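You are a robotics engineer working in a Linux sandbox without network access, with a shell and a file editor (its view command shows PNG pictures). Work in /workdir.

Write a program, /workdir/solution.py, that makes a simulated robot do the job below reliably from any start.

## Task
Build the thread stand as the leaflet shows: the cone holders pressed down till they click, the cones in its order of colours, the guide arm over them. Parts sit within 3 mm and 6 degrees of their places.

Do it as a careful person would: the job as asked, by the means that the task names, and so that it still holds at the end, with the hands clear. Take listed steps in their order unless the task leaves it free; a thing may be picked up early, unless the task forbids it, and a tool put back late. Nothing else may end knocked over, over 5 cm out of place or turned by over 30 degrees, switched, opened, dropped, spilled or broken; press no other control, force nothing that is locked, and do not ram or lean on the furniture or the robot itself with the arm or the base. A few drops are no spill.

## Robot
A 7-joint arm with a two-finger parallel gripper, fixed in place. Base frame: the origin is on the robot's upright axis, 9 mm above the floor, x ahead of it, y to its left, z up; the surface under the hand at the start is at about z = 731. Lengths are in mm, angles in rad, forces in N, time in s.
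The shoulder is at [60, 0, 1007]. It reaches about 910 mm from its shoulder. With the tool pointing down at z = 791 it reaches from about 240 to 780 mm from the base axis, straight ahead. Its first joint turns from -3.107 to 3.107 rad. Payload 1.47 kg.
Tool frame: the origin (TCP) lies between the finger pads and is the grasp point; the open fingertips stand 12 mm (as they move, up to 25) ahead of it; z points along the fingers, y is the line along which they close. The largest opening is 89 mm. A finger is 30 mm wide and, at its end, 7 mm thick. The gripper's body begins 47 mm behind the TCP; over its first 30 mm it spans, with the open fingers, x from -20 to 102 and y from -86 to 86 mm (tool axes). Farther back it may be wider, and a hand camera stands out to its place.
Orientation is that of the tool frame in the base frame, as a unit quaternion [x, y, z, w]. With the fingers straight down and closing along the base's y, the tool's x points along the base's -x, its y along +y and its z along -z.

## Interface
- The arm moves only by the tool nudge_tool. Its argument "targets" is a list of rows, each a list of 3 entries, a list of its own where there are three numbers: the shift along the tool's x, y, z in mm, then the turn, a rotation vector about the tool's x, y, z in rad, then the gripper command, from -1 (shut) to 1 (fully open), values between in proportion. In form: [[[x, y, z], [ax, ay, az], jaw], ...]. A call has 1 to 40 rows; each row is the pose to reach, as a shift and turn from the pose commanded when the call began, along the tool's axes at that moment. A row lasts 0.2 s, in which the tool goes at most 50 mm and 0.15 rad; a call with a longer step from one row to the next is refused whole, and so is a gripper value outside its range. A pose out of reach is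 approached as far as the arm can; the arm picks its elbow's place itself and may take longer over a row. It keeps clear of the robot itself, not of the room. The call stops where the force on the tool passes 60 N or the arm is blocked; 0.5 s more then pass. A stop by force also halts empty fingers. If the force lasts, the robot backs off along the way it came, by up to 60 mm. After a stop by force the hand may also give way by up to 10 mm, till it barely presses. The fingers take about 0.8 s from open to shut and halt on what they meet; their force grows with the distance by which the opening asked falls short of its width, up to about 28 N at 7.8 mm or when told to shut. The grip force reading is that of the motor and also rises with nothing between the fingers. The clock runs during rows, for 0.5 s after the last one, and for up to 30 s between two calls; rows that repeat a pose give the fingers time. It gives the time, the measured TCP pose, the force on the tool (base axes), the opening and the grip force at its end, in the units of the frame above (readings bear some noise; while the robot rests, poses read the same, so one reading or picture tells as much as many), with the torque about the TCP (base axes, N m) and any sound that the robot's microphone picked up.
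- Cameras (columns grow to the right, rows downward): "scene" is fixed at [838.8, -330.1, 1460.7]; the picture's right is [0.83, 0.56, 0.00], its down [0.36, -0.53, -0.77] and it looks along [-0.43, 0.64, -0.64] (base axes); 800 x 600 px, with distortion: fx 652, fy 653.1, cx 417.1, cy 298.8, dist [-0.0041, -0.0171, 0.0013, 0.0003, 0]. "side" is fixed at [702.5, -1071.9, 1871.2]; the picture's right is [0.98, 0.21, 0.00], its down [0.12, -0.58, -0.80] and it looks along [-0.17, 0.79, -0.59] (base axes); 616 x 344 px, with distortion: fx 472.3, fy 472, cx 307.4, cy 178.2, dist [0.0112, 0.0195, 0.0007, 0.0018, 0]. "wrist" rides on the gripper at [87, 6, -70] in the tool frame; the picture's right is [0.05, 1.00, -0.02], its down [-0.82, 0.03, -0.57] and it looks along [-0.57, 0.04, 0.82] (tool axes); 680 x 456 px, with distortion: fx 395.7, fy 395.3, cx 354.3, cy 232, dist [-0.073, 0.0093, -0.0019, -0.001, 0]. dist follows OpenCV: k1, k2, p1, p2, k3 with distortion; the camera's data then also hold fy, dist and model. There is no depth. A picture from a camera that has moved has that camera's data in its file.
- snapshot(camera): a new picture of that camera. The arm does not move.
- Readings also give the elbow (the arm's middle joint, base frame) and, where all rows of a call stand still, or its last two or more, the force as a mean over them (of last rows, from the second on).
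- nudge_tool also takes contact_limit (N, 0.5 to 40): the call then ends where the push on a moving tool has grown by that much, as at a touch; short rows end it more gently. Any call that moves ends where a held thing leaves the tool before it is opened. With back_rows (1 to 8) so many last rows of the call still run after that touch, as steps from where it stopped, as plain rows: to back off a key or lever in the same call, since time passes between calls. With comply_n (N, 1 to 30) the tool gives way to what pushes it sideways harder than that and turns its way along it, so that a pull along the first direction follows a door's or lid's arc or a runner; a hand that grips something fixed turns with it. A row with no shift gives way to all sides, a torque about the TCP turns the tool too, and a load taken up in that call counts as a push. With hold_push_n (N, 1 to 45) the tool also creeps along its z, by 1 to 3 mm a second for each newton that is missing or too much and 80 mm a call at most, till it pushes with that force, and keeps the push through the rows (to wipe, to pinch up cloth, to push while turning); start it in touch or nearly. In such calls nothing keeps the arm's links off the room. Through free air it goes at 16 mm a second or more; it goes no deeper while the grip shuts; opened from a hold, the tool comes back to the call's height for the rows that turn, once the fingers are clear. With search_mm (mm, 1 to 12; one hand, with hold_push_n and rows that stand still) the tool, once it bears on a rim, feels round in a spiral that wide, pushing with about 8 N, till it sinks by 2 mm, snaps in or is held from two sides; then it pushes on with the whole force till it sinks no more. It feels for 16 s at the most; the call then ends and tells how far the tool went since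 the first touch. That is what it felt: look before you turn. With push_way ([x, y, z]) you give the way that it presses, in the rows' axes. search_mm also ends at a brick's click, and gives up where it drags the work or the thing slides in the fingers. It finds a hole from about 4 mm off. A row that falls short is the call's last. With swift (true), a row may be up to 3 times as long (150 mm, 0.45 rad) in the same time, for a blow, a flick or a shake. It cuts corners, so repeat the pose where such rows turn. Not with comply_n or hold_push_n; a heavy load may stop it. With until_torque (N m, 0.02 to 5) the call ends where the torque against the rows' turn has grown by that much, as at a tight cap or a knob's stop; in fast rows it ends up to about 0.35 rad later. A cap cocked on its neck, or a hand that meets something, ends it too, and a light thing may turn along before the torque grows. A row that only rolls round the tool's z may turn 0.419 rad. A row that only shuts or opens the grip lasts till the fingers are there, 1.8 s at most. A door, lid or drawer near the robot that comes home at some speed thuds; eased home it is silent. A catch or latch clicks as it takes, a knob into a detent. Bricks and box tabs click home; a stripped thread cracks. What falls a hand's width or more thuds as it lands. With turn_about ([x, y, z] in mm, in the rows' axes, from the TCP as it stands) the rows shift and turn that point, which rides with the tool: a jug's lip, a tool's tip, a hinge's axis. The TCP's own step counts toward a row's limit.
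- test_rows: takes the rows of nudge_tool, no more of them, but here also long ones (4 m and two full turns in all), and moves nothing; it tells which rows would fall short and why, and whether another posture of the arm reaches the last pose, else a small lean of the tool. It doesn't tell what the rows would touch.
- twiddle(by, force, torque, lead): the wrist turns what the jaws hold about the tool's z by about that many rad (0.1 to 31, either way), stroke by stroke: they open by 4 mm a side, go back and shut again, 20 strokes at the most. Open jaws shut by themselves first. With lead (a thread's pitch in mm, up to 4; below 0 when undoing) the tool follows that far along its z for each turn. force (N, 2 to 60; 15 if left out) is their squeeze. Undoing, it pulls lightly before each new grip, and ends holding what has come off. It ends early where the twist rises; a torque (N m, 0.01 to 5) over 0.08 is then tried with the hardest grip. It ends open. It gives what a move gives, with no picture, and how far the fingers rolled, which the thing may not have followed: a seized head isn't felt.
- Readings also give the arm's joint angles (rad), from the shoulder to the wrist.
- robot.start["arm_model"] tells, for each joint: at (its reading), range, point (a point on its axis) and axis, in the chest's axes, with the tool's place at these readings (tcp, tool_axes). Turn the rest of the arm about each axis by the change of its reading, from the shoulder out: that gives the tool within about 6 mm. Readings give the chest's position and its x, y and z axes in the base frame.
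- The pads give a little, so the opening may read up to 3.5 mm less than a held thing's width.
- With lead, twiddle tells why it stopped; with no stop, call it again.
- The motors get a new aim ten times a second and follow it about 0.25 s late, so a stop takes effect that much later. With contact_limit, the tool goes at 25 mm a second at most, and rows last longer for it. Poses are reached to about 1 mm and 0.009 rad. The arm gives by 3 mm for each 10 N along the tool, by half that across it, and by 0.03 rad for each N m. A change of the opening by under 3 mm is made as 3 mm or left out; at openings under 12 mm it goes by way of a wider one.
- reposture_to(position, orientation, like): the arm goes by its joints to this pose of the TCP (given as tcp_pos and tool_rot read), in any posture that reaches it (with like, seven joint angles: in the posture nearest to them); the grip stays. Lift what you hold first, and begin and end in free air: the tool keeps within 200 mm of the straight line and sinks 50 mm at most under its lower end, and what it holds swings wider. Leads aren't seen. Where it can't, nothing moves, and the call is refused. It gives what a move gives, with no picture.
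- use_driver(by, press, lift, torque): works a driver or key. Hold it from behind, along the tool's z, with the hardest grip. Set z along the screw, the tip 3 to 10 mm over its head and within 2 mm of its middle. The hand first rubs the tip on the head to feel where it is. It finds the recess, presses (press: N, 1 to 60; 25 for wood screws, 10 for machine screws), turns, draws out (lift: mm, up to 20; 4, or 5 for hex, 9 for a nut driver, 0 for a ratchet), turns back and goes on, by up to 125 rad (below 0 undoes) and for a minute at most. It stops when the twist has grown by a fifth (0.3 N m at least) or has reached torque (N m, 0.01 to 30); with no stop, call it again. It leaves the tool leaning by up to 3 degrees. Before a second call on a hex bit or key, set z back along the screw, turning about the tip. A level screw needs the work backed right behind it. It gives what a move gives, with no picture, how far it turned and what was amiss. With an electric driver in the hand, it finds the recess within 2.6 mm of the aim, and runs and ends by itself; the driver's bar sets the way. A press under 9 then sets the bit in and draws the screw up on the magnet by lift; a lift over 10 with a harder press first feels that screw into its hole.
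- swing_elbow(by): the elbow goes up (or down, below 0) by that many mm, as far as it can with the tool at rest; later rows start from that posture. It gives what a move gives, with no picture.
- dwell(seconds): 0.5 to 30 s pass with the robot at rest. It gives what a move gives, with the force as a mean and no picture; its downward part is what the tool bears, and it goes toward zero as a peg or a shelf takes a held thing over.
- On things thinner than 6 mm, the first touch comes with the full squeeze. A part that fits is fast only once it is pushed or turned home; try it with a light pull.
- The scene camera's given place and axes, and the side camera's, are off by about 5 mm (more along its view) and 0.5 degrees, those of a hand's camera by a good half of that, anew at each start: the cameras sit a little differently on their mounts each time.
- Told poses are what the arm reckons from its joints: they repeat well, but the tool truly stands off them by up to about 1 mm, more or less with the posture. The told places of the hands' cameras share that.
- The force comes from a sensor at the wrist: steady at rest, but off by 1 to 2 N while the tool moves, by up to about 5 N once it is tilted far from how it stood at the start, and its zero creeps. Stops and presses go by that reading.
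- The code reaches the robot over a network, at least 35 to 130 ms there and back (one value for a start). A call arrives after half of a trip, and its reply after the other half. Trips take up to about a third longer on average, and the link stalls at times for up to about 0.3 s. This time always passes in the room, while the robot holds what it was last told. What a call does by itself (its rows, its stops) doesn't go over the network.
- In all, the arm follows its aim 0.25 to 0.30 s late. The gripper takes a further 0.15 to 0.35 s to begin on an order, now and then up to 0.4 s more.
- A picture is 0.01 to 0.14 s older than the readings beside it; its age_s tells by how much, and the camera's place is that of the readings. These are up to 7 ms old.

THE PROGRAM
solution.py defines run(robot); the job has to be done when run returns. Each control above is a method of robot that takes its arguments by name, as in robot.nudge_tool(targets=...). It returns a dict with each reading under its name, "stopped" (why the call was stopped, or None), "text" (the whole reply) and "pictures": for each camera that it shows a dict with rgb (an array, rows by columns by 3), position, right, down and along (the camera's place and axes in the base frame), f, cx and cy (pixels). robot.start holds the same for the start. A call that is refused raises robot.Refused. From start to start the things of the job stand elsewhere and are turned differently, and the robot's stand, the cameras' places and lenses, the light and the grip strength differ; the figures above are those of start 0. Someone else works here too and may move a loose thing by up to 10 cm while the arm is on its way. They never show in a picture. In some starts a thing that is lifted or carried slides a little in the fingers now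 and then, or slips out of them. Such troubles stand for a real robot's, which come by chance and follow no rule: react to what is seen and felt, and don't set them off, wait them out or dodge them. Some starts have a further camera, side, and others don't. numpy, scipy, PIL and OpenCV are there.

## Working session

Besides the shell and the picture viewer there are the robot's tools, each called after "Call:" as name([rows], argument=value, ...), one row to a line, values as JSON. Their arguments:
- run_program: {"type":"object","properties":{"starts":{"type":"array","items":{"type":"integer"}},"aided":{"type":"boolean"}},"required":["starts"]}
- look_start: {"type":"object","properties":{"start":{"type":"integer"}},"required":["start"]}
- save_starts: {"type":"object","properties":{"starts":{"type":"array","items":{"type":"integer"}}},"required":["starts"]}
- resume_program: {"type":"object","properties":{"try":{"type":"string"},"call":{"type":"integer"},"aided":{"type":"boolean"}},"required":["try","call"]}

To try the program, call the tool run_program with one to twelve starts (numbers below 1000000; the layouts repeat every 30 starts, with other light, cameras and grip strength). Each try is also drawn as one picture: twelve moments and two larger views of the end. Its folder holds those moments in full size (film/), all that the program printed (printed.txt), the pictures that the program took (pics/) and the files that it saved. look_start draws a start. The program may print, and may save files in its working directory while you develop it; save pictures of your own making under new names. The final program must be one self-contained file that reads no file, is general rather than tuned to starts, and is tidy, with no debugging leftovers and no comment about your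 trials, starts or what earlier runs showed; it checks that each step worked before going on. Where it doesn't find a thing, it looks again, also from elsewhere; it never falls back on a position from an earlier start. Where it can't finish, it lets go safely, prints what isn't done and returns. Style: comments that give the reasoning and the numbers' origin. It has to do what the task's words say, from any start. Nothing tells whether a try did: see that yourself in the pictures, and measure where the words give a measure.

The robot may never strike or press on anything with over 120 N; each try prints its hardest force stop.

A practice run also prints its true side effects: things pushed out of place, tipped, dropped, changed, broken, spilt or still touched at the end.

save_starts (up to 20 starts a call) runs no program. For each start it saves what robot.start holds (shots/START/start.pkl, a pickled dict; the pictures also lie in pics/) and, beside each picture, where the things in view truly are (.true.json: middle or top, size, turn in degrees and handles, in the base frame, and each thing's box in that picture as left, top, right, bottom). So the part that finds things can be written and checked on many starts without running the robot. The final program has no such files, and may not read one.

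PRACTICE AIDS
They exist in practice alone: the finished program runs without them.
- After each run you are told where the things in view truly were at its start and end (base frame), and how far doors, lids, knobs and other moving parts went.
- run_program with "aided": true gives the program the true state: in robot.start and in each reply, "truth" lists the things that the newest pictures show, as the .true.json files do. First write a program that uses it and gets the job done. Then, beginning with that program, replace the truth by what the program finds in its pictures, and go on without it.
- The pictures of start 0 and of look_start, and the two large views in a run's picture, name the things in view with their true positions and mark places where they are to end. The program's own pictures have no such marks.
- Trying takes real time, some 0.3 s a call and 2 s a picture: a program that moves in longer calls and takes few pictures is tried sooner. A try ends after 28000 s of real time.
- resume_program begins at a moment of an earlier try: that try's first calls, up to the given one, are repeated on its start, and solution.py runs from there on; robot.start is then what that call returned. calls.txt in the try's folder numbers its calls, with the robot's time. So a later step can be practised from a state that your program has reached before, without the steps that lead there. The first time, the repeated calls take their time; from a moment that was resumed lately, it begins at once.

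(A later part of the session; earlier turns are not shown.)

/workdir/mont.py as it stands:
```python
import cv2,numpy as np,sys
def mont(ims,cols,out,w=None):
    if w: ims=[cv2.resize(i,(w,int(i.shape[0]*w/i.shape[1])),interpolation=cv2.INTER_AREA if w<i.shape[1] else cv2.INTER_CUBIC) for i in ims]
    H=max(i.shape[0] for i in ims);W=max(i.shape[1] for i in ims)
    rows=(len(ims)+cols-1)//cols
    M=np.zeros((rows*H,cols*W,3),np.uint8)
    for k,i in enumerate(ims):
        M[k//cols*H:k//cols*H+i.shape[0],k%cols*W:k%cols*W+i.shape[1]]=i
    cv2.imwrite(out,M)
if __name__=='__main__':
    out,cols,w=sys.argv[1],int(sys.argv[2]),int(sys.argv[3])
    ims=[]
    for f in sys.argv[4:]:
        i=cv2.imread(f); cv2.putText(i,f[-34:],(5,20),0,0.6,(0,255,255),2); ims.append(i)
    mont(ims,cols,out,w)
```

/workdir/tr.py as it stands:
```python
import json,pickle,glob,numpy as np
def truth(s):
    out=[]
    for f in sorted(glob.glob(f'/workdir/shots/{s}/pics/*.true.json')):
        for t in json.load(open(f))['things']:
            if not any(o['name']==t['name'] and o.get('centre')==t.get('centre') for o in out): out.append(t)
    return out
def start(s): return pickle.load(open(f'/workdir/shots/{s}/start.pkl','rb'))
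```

```bash
cd /workdir; python3 - <<'E'
from tr import *
for s in range(30):
    T=truth(s)
    far=sorted([(round(np.hypot(t['centre'][0]-60,t['centre'][1])),t['name'].replace('topstitch ','').replace('spool ','').replace('thread ','')) for t in T if 'leaf' not in t['name']],reverse=True)
    print(s,[f for f in far if f[0]>690],'| near',far[-1])
E
python3 - <<'E'
import cv2
i=cv2.imread('/workdir/shots/0/pics/000_scene.png')[90:400,520:800]
cv2.imwrite('/workdir/v/a.png',cv2.resize(i,None,fx=4,fy=4,interpolation=cv2.INTER_CUBIC))
E
```

```text
0 [(703, 'dish'), (697, 'cone holder')] | near (362, 'cone holder')
1 [(692, 'gold cone')] | near (317, 'rust cone')
2 [(743, 'gold cone')] | near (353, 'rust cone')
3 [(756, 'guide arm')] | near (266, 'navy cone')
4 [(766, 'cone holder')] | near (277, 'rust cone')
5 [(698, 'cone holder')] | near (293, 'dish')
6 [] | near (295, 'cushion')
7 [] | near (248, 'dish')
8 [] | near (251, 'dish')
9 [(833, 'cushion'), (742, 'cone holder'), (717, 'dish')] | near (380, 'cushion')
10 [(780, 'square mast'), (762, 'guide arm'), (720, 'cushion'), (718, 'dish'), (695, 'dish')] | near (424, 'cushion')
11 [(712, 'cushion'), (709, 'rust cone'), (708, 'cone holder')] | near (343, 'dish')
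12 [(800, 'rust cone'), (711, 'cushion'), (707, 'dish'), (697, 'navy cone')] | near (391, 'dish')
13 [] | near (283, 'cushion')
14 [(744, 'guide arm'), (691, 'square mast')] | near (420, 'cushion')
15 [(732, 'cone holder')] | near (305, 'dish')
16 [(723, 'guide arm'), (719, 'rust cone'), (705, 'gold cone'), (700, 'navy cone')] | near (382, 'cone holder')
17 [(728, 'guide arm')] | near (368, 'dish')
18 [(826, 'cone holder'), (744, 'gold cone'), (711, 'mast rest'), (709, 'dish'), (696, 'square mast')] | near (385, 'cushion')
19 [(807, 'guide arm'), (797, 'cone holder'), (765, 'cone holder'), (738, 'rust cone'), (706, 'dish')] | near (383, 'cone holder')
20 [(850, 'rust cone'), (753, 'cone holder'), (716, 'guide arm')] | near (405, 'dish')
21 [(807, 'cone holder'), (748, 'gold cone'), (713, 'square mast')] | near (388, 'dish')
22 [(691, 'guide arm')] | near (266, 'dish')
23 [(846, 'cushion'), (751, 'cushion'), (746, 'guide arm'), (700, 'dish')] | near (246, 'cone holder')
24 [(773, 'guide arm')] | near (345, 'dish')
25 [(782, 'cone holder'), (779, 'cone holder')] | near (382, 'cushion')
26 [(704, 'cone holder'), (691, 'square mast')] | near (263, 'dish')
27 [(693, 'cone holder')] | near (326, 'dish')
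28 [(732, 'gold cone'), (728, 'dish')] | near (321, 'navy cone')
29 [(792, 'gold cone'), (732, 'cone holder'), (719, 'guide arm'), (707, 'square mast')] | near (379, 'dish')
```

View /workdir/v/a.png

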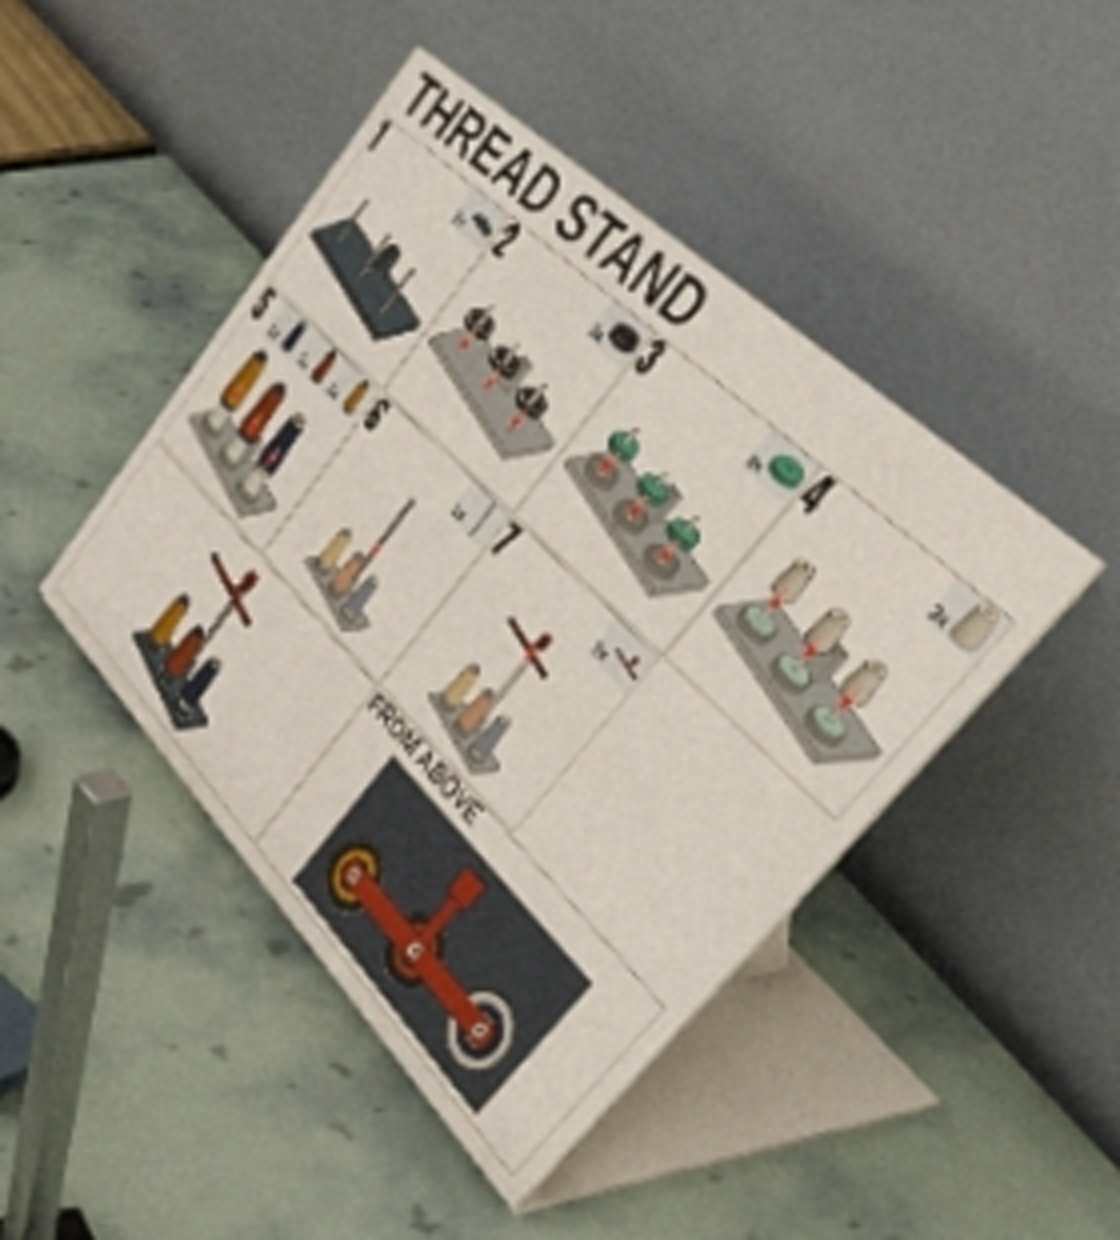

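```bash
cd /workdir; python3 mont.py v/a.png 4 500 shots/{10..21}/pics/000_scene.png; python3 mont.py v/b.png 4 500 shots/{22..33}/pics/000_scene.png
```

```text
(no output)
```

View /workdir/v/a.png

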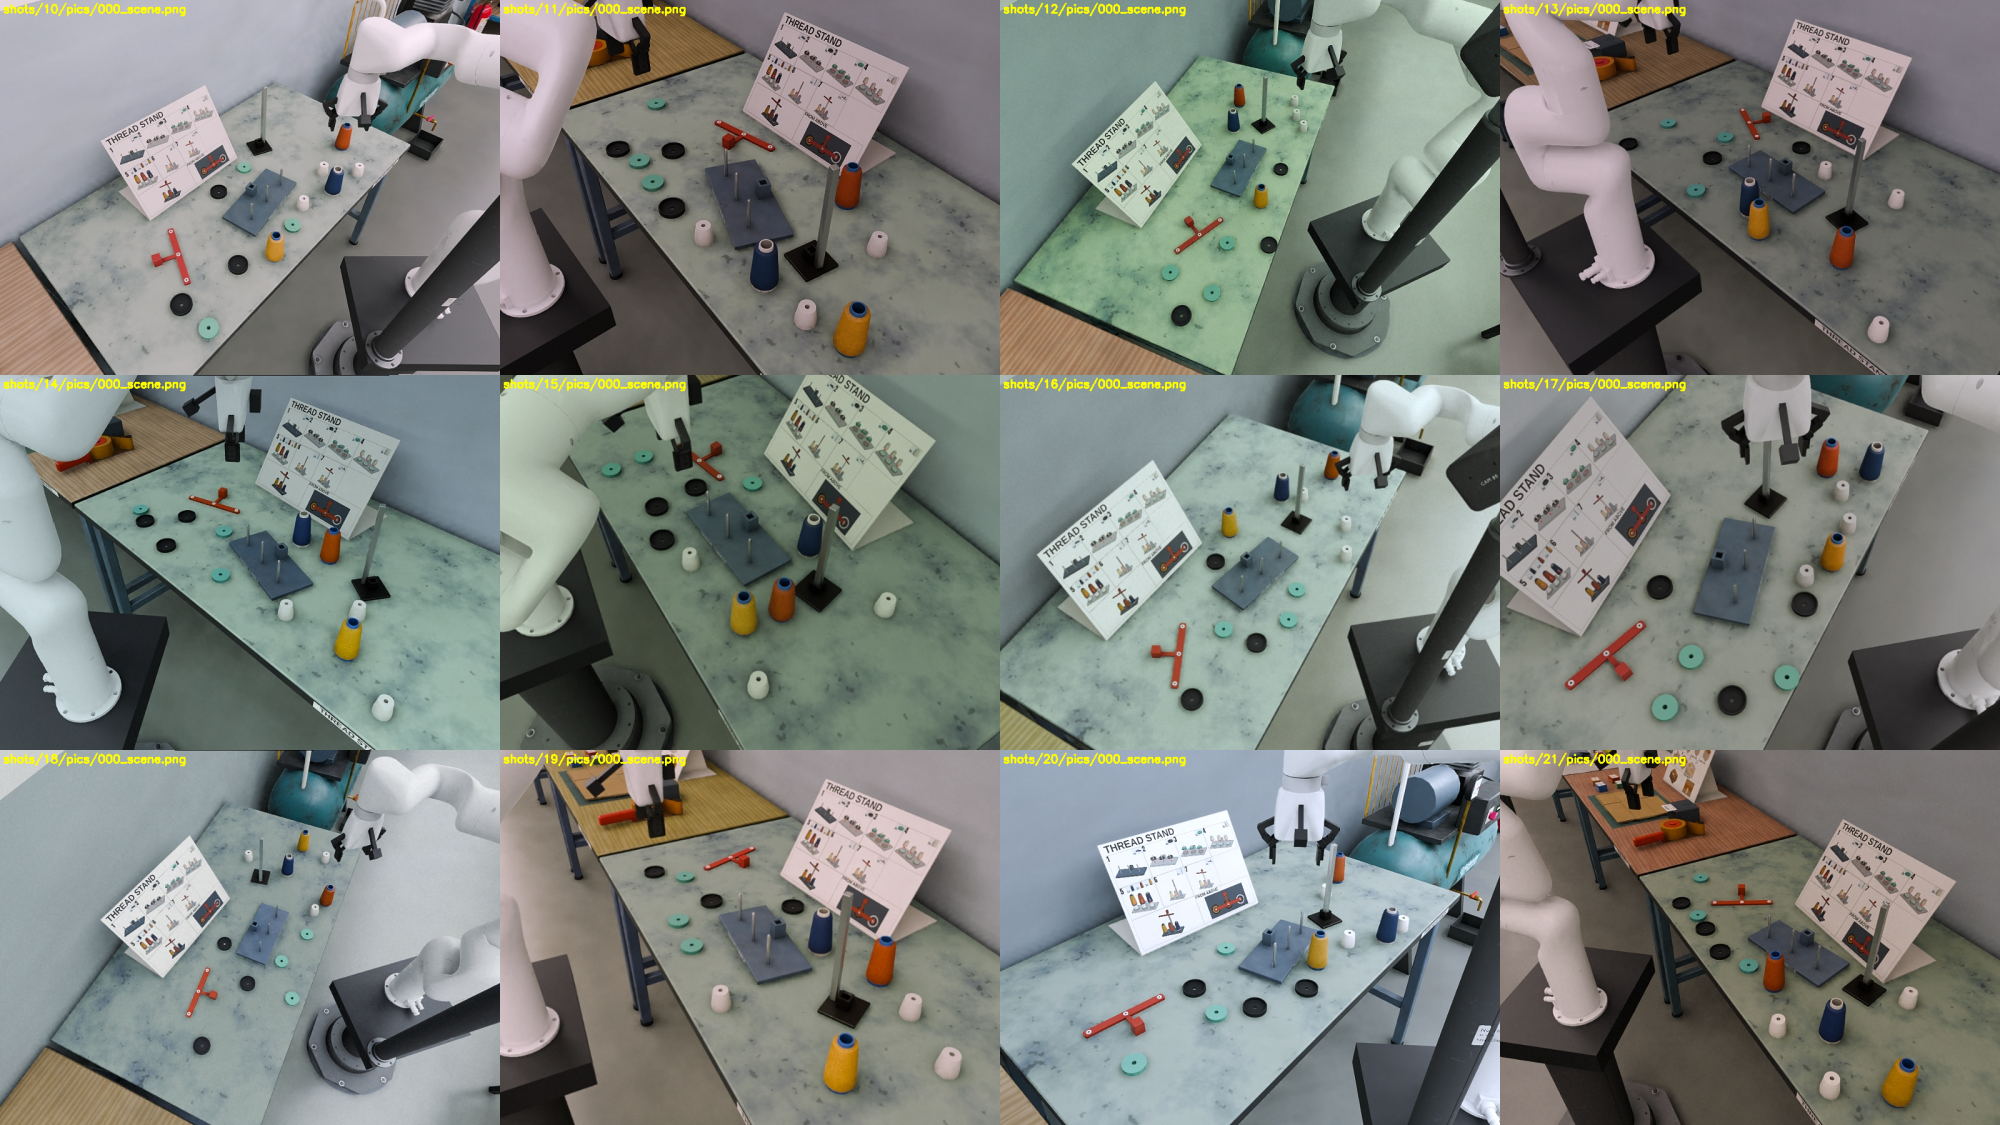

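View /workdir/v/b.png

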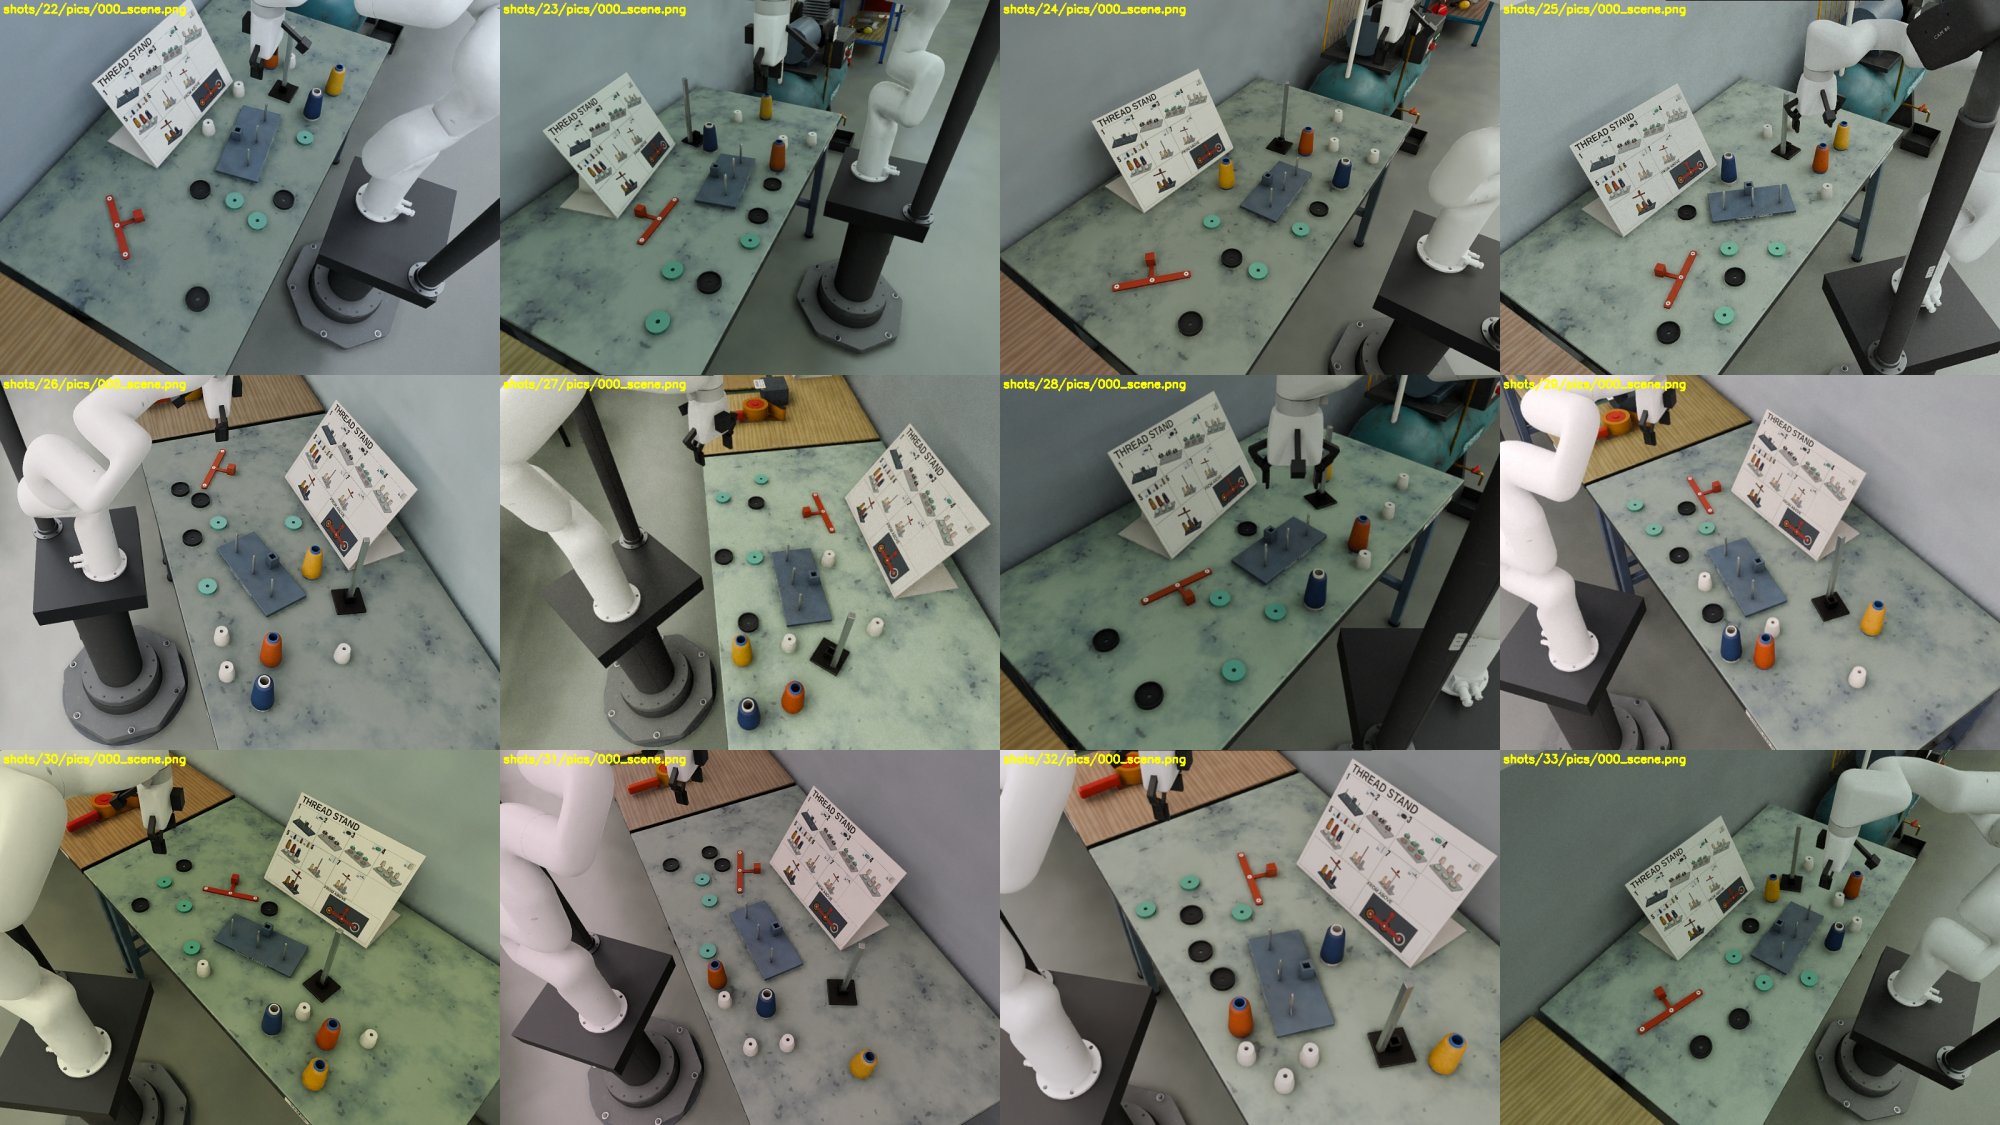

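```bash
cd /workdir; cat > lib0.py <<'E'
import numpy as np, pickle, time
from scipy.spatial.transform import Rotation as Ro
def down(yaw,lean=0.0):
    # yaw: direction in which the camera looks; lean tips the fingers that way
    return Ro.from_euler('z',yaw).as_matrix()@Ro.from_euler('y',-lean).as_matrix()@np.diag([-1.,1,-1])
class A:
    def __init__(s,r):
        s.r=r;s.jaw=1.0;s.take(r.start);s.pics=[]
    def take(s,d):
        s.d=d;s.p=np.array(d['tcp_pos'],float);s.R=Ro.from_quat(d['tool_rot']).as_matrix();return d
    def go(s,p,R=None,jaw=None,step=45,**k):
        R=s.R if R is None else R
        if jaw is not None:s.jaw=jaw
        d=s.R.T@(np.array(p,float)-s.p);w=Ro.from_matrix(s.R.T@R).as_rotvec()
        n=int(min(40,max(1,np.ceil(np.linalg.norm(d)/step),np.ceil(np.linalg.norm(w)/0.14))))
        rows=[[list(map(float,d*i/n)),list(map(float,w*i/n)),s.jaw] for i in range(1,n+1)]
        s.take(s.r.nudge_tool(targets=rows,**k))
        print('go',np.round(p,1),'err',np.round(s.p-p,2),np.round(Ro.from_matrix(s.R@R.T).as_rotvec(),4),s.d['stopped'],'F',s.d['ft_force'],'t',s.d['time_s'],'op',s.d['opening'])
        return s.d
    def grip(s,mm):
        s.jaw=float(np.clip(mm/89*2-1,-1,1))
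        s.take(s.r.nudge_tool(targets=[[[0,0,0],[0,0,0],s.jaw]]*2));print('grip',mm,s.d['opening'],s.d['grasp_force'],s.d['ft_force'],s.d['time_s']);return s.d
    def snap(s,c='wrist'):
        d=s.r.snapshot(camera=c);p=d['pictures'][c];p['p']=s.p.copy();p['R']=s.R.copy();p['cam']=c;p['opening']=s.d['opening'];p['truth']=d.get('truth');s.pics.append(p);return d
    def save(s): pickle.dump(s.pics,open('views.pkl','wb'))
E
cat lib0.py > solution.py; cat >> solution.py <<'E'
def run(robot):
    a=A(robot)
    print(robot.start.get('truth'))
    print(dir(robot))
    d=a.go([400,330,1060],down(0.8));print(d.keys(),d['text'],d['pictures'].keys())
    d=a.snap();print(d.keys(),d['text'])
    a.go([480,470,1050],down(0.9,0.3));a.snap()
    y=np.radians(66)
    a.go([445,355,930],down(y));a.snap()
    a.go([445,355,860],down(y));a.snap()
    a.go([445,355,860],down(y+0.8));a.snap()
    a.go([420,320,840],down(y,0.6));a.snap()
    a.go([343,600,900],down(1.2))
    a.go([343,600,830],down(1.2));a.snap()
    a.go([56,492,780],down(1.57));a.snap()
    a.go([255,342,800],down(1.2));a.snap()
    a.go([304,267,810],down(1.2));a.snap()
    a.go([304,267,900],down(0.6))
    a.go([506,121,890],down(0.3));a.snap()
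    a.go([506,200,1020],down(0.3));a.snap()
    a.go([636,260,1030],down(0.3));a.snap()
    a.save()
E
```

```text
(no output)
```

Call:
run_program(starts=[0], aided=true)

```text
start 0: the program ran to its end; ended at 26 s after 28 calls; force stops 0; side effects: none; picture: runs/003_start0/film.png
truly, at the start (base frame, mm): spool dish middle [473.0, 527.0, 736.0], turned -144.0 degrees; spool cushion middle [199.0, 503.0, 736.0], turned 98.0 degrees; gold topstitch cone middle [612.0, 0.0, 782.0], turned -6.0 degrees; spool dish middle [56.0, 492.0, 736.0], turned 73.0 degrees; spool cushion middle [255.0, 342.0, 736.0], turned 5.0 degrees; rust topstitch cone middle [643.0, 99.0, 782.0], turned 33.0 degrees; spool dish middle [157.0, 696.0, 736.0], turned 38.0 degrees; spool cushion middle [108.0, 604.0, 736.0], turned -18.0 degrees; navy topstitch cone middle [506.0, 121.0, 782.0], turned -57.0 degrees; square mast middle [636.0, 260.0, 857.0], turned 145.0 degrees; thread guide arm middle [343.0, 610.0, 746.0], turned -9.0 degrees; cone holder middle [748.0, 114.0, 751.0], turned 134.0 degrees; cone holder middle [304.0, 267.0, 751.0], turned 125.0 degrees; cone holder middle [586.0, 167.0, 751.0], turned -73.0 degrees; thread stand base middle [457.0, 381.0, 775.0], turned -24.0 degrees
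truly, at the end (base frame, mm): spool dish middle [473.0, 527.0, 736.0], turned -144.0 degrees; spool cushion middle [199.0, 503.0, 736.0], turned 98.0 degrees; gold topstitch cone middle [612.0, 0.0, 782.0], turned -6.0 degrees; spool dish middle [56.0, 492.0, 736.0], turned 73.0 degrees; spool cushion middle [255.0, 342.0, 736.0], turned 5.0 degrees; rust topstitch cone middle [643.0, 99.0, 782.0], turned 33.0 degrees; spool dish middle [157.0, 696.0, 736.0], turned 38.0 degrees; spool cushion middle [108.0, 604.0, 736.0], turned -18.0 degrees; navy topstitch cone middle [506.0, 121.0, 782.0], turned -57.0 degrees; square mast middle [636.0, 260.0, 857.0], turned 145.0 degrees; thread guide arm middle [343.0, 610.0, 746.0], turned -9.0 degrees; cone holder middle [748.0, 114.0, 751.0], turned 134.0 degrees; cone holder middle [304.0, 267.0, 751.0], turned 125.0 degrees; cone holder middle [586.0, 167.0, 751.0], turned -73.0 degrees; mast rest middle [636.0, 260.0, 748.0], turned -44.0 degrees; thread stand base middle [457.0, 381.0, 775.0], turned -24.0 degrees
t__', '__module__', '__ne__', '__new__', '__reduce__', '__reduce_ex__', '__repr__', '__setattr__', '__sizeof__', '__static_attributes__', '__str__', '__subclasshook__', '__weakref__', '_answer', '_n', 'start']
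go [ 400  330 1060] err [-0.1  0.1 -0.6] [0.0013 0.0071 0.0037] None F [0.0, 0.3, -0.2] t 3.1 op 88.7
dict_keys(['stopped', 'text', 'time_s', 'tcp_pos', 'tool_rot', 'ft_force', 'moment', 'opening', 'grasp_force', 'joint angles', 'elbow', "joints allow a turn about the tool's z of", 'chest position', 'chest axes', 'truth', 'pictures']) time_s: 3.1
tcp_pos: [399.9, 330.1, 1059.4]
tool_rot: [-0.391, 0.92, 0.002, -0.003]
ft_force: [0.0, 0.3, -0.2]
moment: [-0.03, 0.0, 0.0]
opening: 88.7
grasp_force: 0.1
joint angles: [2.557, -0.709, -1.321, 1.749, -0.675, 1.595, -2.655]
elbow: [238.9, -56.9, 1238.1]
joints allow a turn about the tool's z of: [6.109, -0.698]
chest position: [0.1, 0.1, 1007.0]
chest axes: [[1.0, 0.0, 0.0], [0.0, 1.0, 0.0], [0.0, 0.0, 1.0]] dict_keys([])
dict_keys(['stopped', 'text', 'taken', 'truth', 'pictures']) taken
go [ 480  470 1050] err [0.4 0.3 1.1] [-0.0086 -0.0049 -0.0021] None F [0.0, 0.4, -0.2] t 4.6 op 88.7
go [445 355 930] err [ 0.  -0.6 -1.3] [ 0.0077 -0.0045  0.0002] None F [0.0, 0.0, -0.2] t 6.2 op 88.7
go [445 355 860] err [-0.5  1.4 -0.3] [ 0.0023  0.0039 -0.0014] None F [-0.3, 0.4, 0.0] t 7.3 op 88.7
go [445 355 860] err [0.2 0.2 0.4] [ 0.0051  0.0039 -0.5015] None F [-0.4, -0.1, -0.3] t 8.7 op 88.7
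go [420 320 840] err [0.  0.3 0.2] [-0.0052 -0.0032 -0.0012] None F [-0.2, 0.2, -0.6] t 10.4 op 88.7
go [343 600 900] err [ 26.5 -99.  -20.8] [ 0.1944 -0.0783 -0.0156] None F [-0.1, 0.4, -0.5] t 12.3 op 88.7
go [343 600 830] err [ 27.5 -99.2  48. ] [ 0.1927 -0.0794 -0.0156] None F [-0.2, 0.2, -0.3] t 13.2 op 88.7
go [ 56 492 780] err [304.9   7.4  96. ] [ 0.1995 -0.0485 -0.3726] None F [-0.1, 0.3, -0.3] t 14.1 op 88.7
go [255 342 800] err [-1.7  0.3 -0.1] [-0.0006  0.0044 -0.0018] None F [0.2, 0.3, -0.2] t 16.0 op 88.7
go [304 267 810] err [-0.2 -0.1  0.2] [0.001  0.0056 0.001 ] None F [-0.1, -0.2, 0.0] t 17.6 op 88.7
go [304 267 900] err [0.2 0.  0. ] [ 0.0056 -0.0045 -0.0014] None F [-0.1, 0.3, -0.2] t 19.3 op 88.7
go [506 121 890] err [-0.1  1.4  1. ] [-0.0079 -0.0012  0.001 ] None F [-0.3, 0.1, 0.3] t 22.0 op 88.7
go [ 506  200 1020] err [ 1.3 -1.7 -1. ] [0.0017 0.0023 0.001 ] None F [-0.3, 0.2, -0.2] t 24.4 op 88.7
go [ 636  260 1030] err [-0.5  0.6  0.2] [-0.0009  0.0059  0.0033] None F [-0.2, 0.2, -0.3] t 25.9 op 88.7
```

```bash
cd /workdir; ls -R runs/003_start0 | head -70; cat runs/003_start0/calls.txt | cut -c1-250; head -c 1500 runs/003_start0/printed.txt; python3 mont.py v/a.png 3 680 runs/003_start0/pics/*wrist.png
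```

```text
runs/003_start0:
calls.txt
film
film.png
pics
printed.txt
solution.py
views.pkl

runs/003_start0/film:
00_0s.png
01_0s.png
02_6s.png
03_6s.png
04_12s.png
05_12s.png
06_18s.png
07_18s.png
08_24s.png
09_24s.png
10_26s.png
11_26s.png

runs/003_start0/pics:
000_scene.json
000_scene.png
000_side.json
000_side.png
000_wrist.json
000_wrist.png
002_wrist.json
002_wrist.png
004_wrist.json
004_wrist.png
007_wrist.json
007_wrist.png
009_wrist.json
009_wrist.png
011_wrist.json
011_wrist.png
013_wrist.json
013_wrist.png
017_wrist.json
017_wrist.png
019_wrist.json
019_wrist.png
021_wrist.json
021_wrist.png
024_wrist.json
024_wrist.png
027_wrist.json
027_wrist.png
030_wrist.json
030_wrist.png
032_wrist.json
032_wrist.png
1 3.1 s nudge_tool
2 3.2 s snapshot
3 4.6 s nudge_tool
4 4.7 s snapshot
5 6.2 s nudge_tool
6 6.3 s snapshot
7 7.3 s nudge_tool
8 7.4 s snapshot
9 8.7 s nudge_tool
10 8.8 s snapshot
11 10.4 s nudge_tool
12 10.5 s snapshot
13 12.3 s nudge_tool
14 13.2 s nudge_tool
15 13.2 s snapshot
16 14.1 s nudge_tool
17 14.2 s snapshot
18 16.0 s nudge_tool
19 16.1 s snapshot
20 17.6 s nudge_tool
21 17.7 s snapshot
22 19.3 s nudge_tool
23 22.0 s nudge_tool
24 22.1 s snapshot
25 24.4 s nudge_tool
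26 24.4 s snapshot
27 25.9 s nudge_tool
28 26.0 s snapshot
[{'name': 'spool dish', 'centre': [473.0, 527.0, 736.0], 'size': [57.0, 57.0, 10.0], 'yaw': -144.0, 'tilt': 0, 'foot_top_z': [731.0, 741.0]}, {'name': 'spool cushion', 'centre': [199.0, 503.0, 736.0], 'size': [49.0, 49.0, 9.0], 'yaw': 98.0, 'tilt': 0, 'foot_top_z': [731.0, 740.0]}, {'name': 'gold topstitch cone', 'centre': [612.0, 0.0, 782.0], 'size': [53.0, 53.0, 103.0], 'yaw': -6.0, 'tilt': 0, 'foot_top_z': [731.0, 833.0]}, {'name': 'spool dish', 'centre': [56.0, 492.0, 736.0], 'size': [57.0, 57.0, 10.0], 'yaw': 73.0, 'tilt': 0, 'foot_top_z': [731.0, 741.0]}, {'name': 'spool cushion', 'centre': [255.0, 342.0, 736.0], 'size': [49.0, 49.0, 9.0], 'yaw': 5.0, 'tilt': 0, 'foot_top_z': [731.0, 740.0]}, {'name': 'rust topstitch cone', 'centre': [643.0, 99.0, 782.0], 'size': [53.0, 53.0, 103.0], 'yaw': 33.0, 'tilt': 0, 'foot_top_z': [731.0, 833.0]}, {'name': 'spool dish', 'centre': [157.0, 696.0, 736.0], 'size': [57.0, 57.0, 10.0], 'yaw': 38.0, 'tilt': 0, 'foot_top_z': [731.0, 741.0]}, {'name': 'spool cushion', 'centre': [108.0, 604.0, 736.0], 'size': [49.0, 49.0, 9.0], 'yaw': -18.0, 'tilt': 0, 'foot_top_z': [731.0, 740.0]}, {'name': 'navy topstitch cone', 'centre': [506.0, 121.0, 782.0], 'size': [53.0, 53.0, 103.0], 'yaw': -57.0, 'tilt': 0, 'foot_top_z': [731.0, 833.0]}, {'name': 'square mast', 'centre': [636.0, 260.0, 857.0], 'size': [13.0, 13.0, 237.0], 'yaw': 145.0, 'tilt': 0, 'foot_top_z': [738.0, 976.0]}, {'name': 'thread guide arm', 'centre': [343.0, 610.0, 746.0], 'size': [
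```

View /workdir/v/a.png

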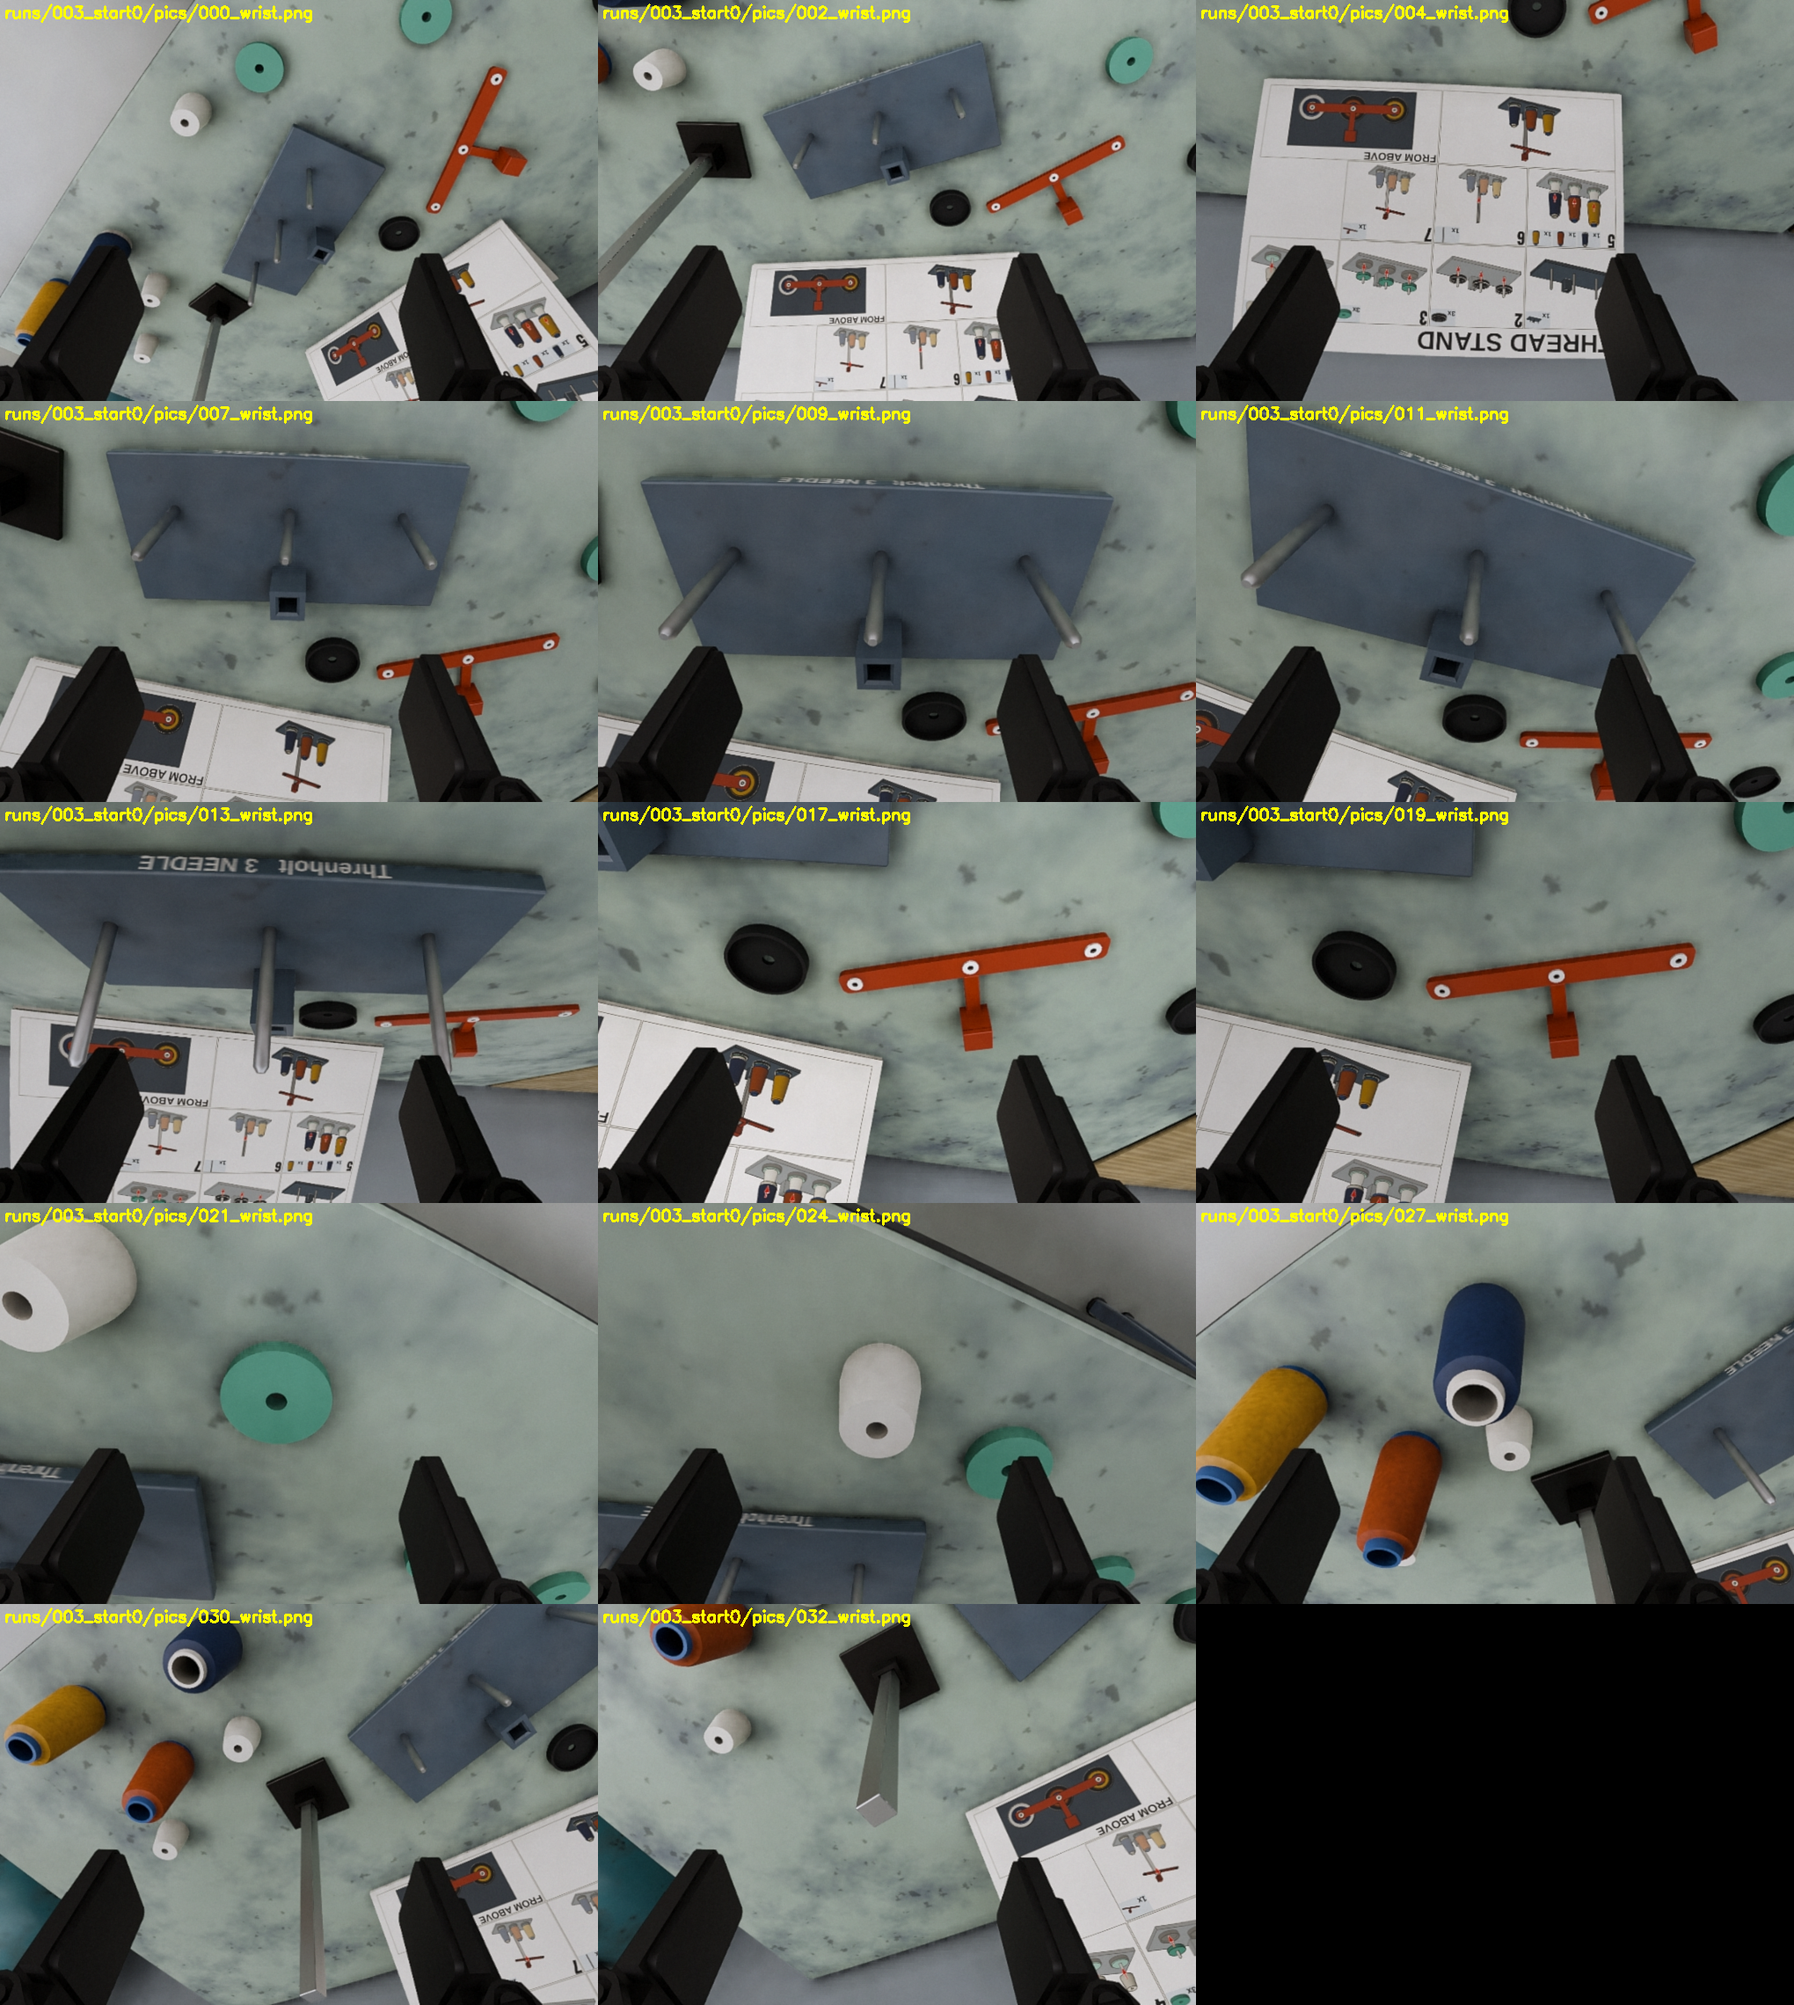

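```bash
cd /workdir; cat > lib1.py <<'E'
import numpy as np, pickle, time
from scipy.spatial.transform import Rotation as Ro
SH=np.array([60.,0,1007])
def rz(a): return Ro.from_rotvec([0,0,a]).as_matrix()
def hand(heading,lean=0.0):
    # heading: side on which the camera stands; lean tips the fingers that way
    return rz(heading)@Ro.from_rotvec([0,-lean,0]).as_matrix()@np.diag([1.,-1,-1])
def az(p): return np.arctan2(p[1]-SH[1],p[0]-SH[0])
def rad(p): return np.hypot(p[1]-SH[1],p[0]-SH[0])
def polar(r,a,z): return np.array([SH[0]+r*np.cos(a),SH[1]+r*np.sin(a),z])
def coords(p,R):
    Q=hand(az(p)).T@R
    z=Q[:,2];ax=np.cross([0,0,1],z);sw=ax/max(np.linalg.norm(ax),1e-9)*np.arccos(np.clip(z[2],-1,1))
    T=Ro.from_rotvec(sw).as_matrix().T@Q
    return np.array([rad(p),az(p),p[2],sw[0],sw[1],np.arctan2(T[1,0],T[0,0])])
def pose(c): return polar(*c[:3]),hand(c[1])@Ro.from_rotvec([c[3],c[4],0]).as_matrix()@rz(c[5])
def tip(w): return 12+np.sqrt(55**2-(w/2-9)**2)-42.04
class A:
    def __init__(s,r):
        s.r=r;s.jaw=1.0;s.take(r.start);s.pics=[]
    def take(s,d):
        s.d=d;s.p=np.array(d['tcp_pos'],float);s.R=Ro.from_quat(d['tool_rot']).as_matrix();return d
    def rep(s,n,p,R):
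        extra={k:v for k,v in s.d.items() if k not in ('text','time_s','tcp_pos','tool_rot','ft_force','moment','opening','grasp_force','joint angles','elbow',"joints allow a turn about the tool's z of",'chest position','chest axes','truth','pictures') and v is not None}
        print(n,np.round(p,1),'err',np.round(s.p-p,1),np.round(Ro.from_matrix(s.R@R.T).as_rotvec(),3),'F',s.d['ft_force'],'t',s.d['time_s'],'op',s.d['opening'],'q',np.round(s.d['joint angles'],2),extra)
    def go(s,p,R=None,jaw=None,step=45,**k):
        R=s.R if R is None else R
        p=np.array(p,float)
        if jaw is not None:s.jaw=jaw
        c0,c1=coords(s.p,s.R),coords(p,R)
        for n in range(1,41):
            P=[pose(c0+(c1-c0)*i/n) for i in range(n+1)]
            if all(np.linalg.norm(a[0]-b[0])<step and Ro.from_matrix(a[1].T@b[1]).magnitude()<0.14 for a,b in zip(P,P[1:])):break
        rows=[[list(map(float,s.R.T@(q-s.p))),list(map(float,Ro.from_matrix(s.R.T@Q).as_rotvec())),s.jaw] for q,Q in P[1:]]
        s.take(s.r.nudge_tool(targets=rows,**k));s.rep('go',p,R)
        return s.d
    def repost(s,p,R):
        s.take(s.r.reposture_to(position=list(map(float,p)),orientation=list(map(float,Ro.from_matrix(R).as_quat())),like=[float(az(p)),-0.2,0,2.0,0,1.2,0]));s.rep('rp',p,R)
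    def grip(s,mm):
        s.jaw=float(np.clip(mm/89*2-1,-1,1))
        s.take(s.r.nudge_tool(targets=[[[0,0,0],[0,0,0],s.jaw]]*2));s.rep(f"grip {mm} gf {s.d['grasp_force']}",s.p,s.R);return s.d
    def snap(s,tag='',c='wrist'):
        d=s.r.snapshot(camera=c);p=d['pictures'][c];p['tag']=tag;p['p']=s.p.copy();p['R']=s.R.copy();p['cam']=c;p['opening']=s.d['opening'];p['q']=s.d['joint angles'];p['truth']=d.get('truth');s.pics.append(p);return d
    def save(s): pickle.dump(s.pics,open('views.pkl','wb'))
    def things(s):
        T=[]
        for p in s.pics:
            for t in p['truth']:
                if not any(o['name']==t['name'] and np.linalg.norm(np.subtract(o['centre'],t['centre']))<10 for o in T):T.append(t)
        return T
E
cat lib1.py > solution.py; cat >> solution.py <<'E'
def run(robot):
    a=A(robot)
    try: main(a,robot)
    finally: a.save()
def main(a,robot):
    print(robot.start['joint angles'])
    a.go([a.p[0],a.p[1],max(a.p[2],1130)])
    a.repost(polar(480,1.5,1280),hand(1.5,0.55))
    for z in np.linspace(1.5,-1.0,6):
        a.go(polar(480,z,1280),hand(z,0.55));a.snap('survey')
    T=a.things();print([t['name'] for t in T])
    b=[t for t in T if 'base' in t['name']][0];z0=b['foot_top_z'][0]
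    c=np.array(b['centre']);h=np.radians(b['yaw']+90)
    a.go([c[0],c[1],z0+340],hand(h));a.snap('base')
    a.go([c[0],c[1],z0+340],hand(h+1.5));a.snap('base')
    a.go([c[0],c[1],z0+340],hand(h-1.5));a.snap('base')
    a.go([c[0],c[1],z0+340],hand(h))
    a.go([c[0],c[1],z0+200],hand(h,0.55));a.snap('base')
    a.go([c[0],c[1],z0+150],hand(h));a.snap('base')
    a.go([c[0],c[1],z0+150],hand(h+1.5));a.snap('base')
    a.go([c[0],c[1],z0+340],hand(h))
    l=[t for t in T if 'leaf' in t['name']]
    if l:
        l=l[0];hl=np.radians(l['yaw']+90);cl=np.array(l['centre'])
        a.go(cl+np.array([-190*np.cos(hl),-190*np.sin(hl),200]),hand(hl,1.1));a.snap('leaflet')
    for n in ['guide','dish','cushion','holder','navy','gold','square mast']:
        ts=sorted([t for t in T if n in t['name']],key=lambda t:abs(rad(t['centre'])-480))
        t=ts[0];c=np.array(t['centre']);top=t['foot_top_z'][1]
        m=[t for t in T if 'square mast' in t['name']][0]
        near=n!='square mast' and np.linalg.norm(c[:2]-m['centre'][:2])<170
        if near: continue
        lean=float(np.clip((rad(c)-580)/230,0,1.0))
        a.go([c[0],c[1],z0+340],hand(az(c),lean))
        a.go([c[0],c[1],max(top+45,z0+110)],hand(az(c),lean));a.snap(n)
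        if rad(c)<600:
            a.go([c[0],c[1],max(top+45,z0+110)],hand(az(c)+1.2,0));a.snap(n)
        a.go([c[0],c[1],z0+340],hand(az(c),lean))
E
```

```text
(no output)
```

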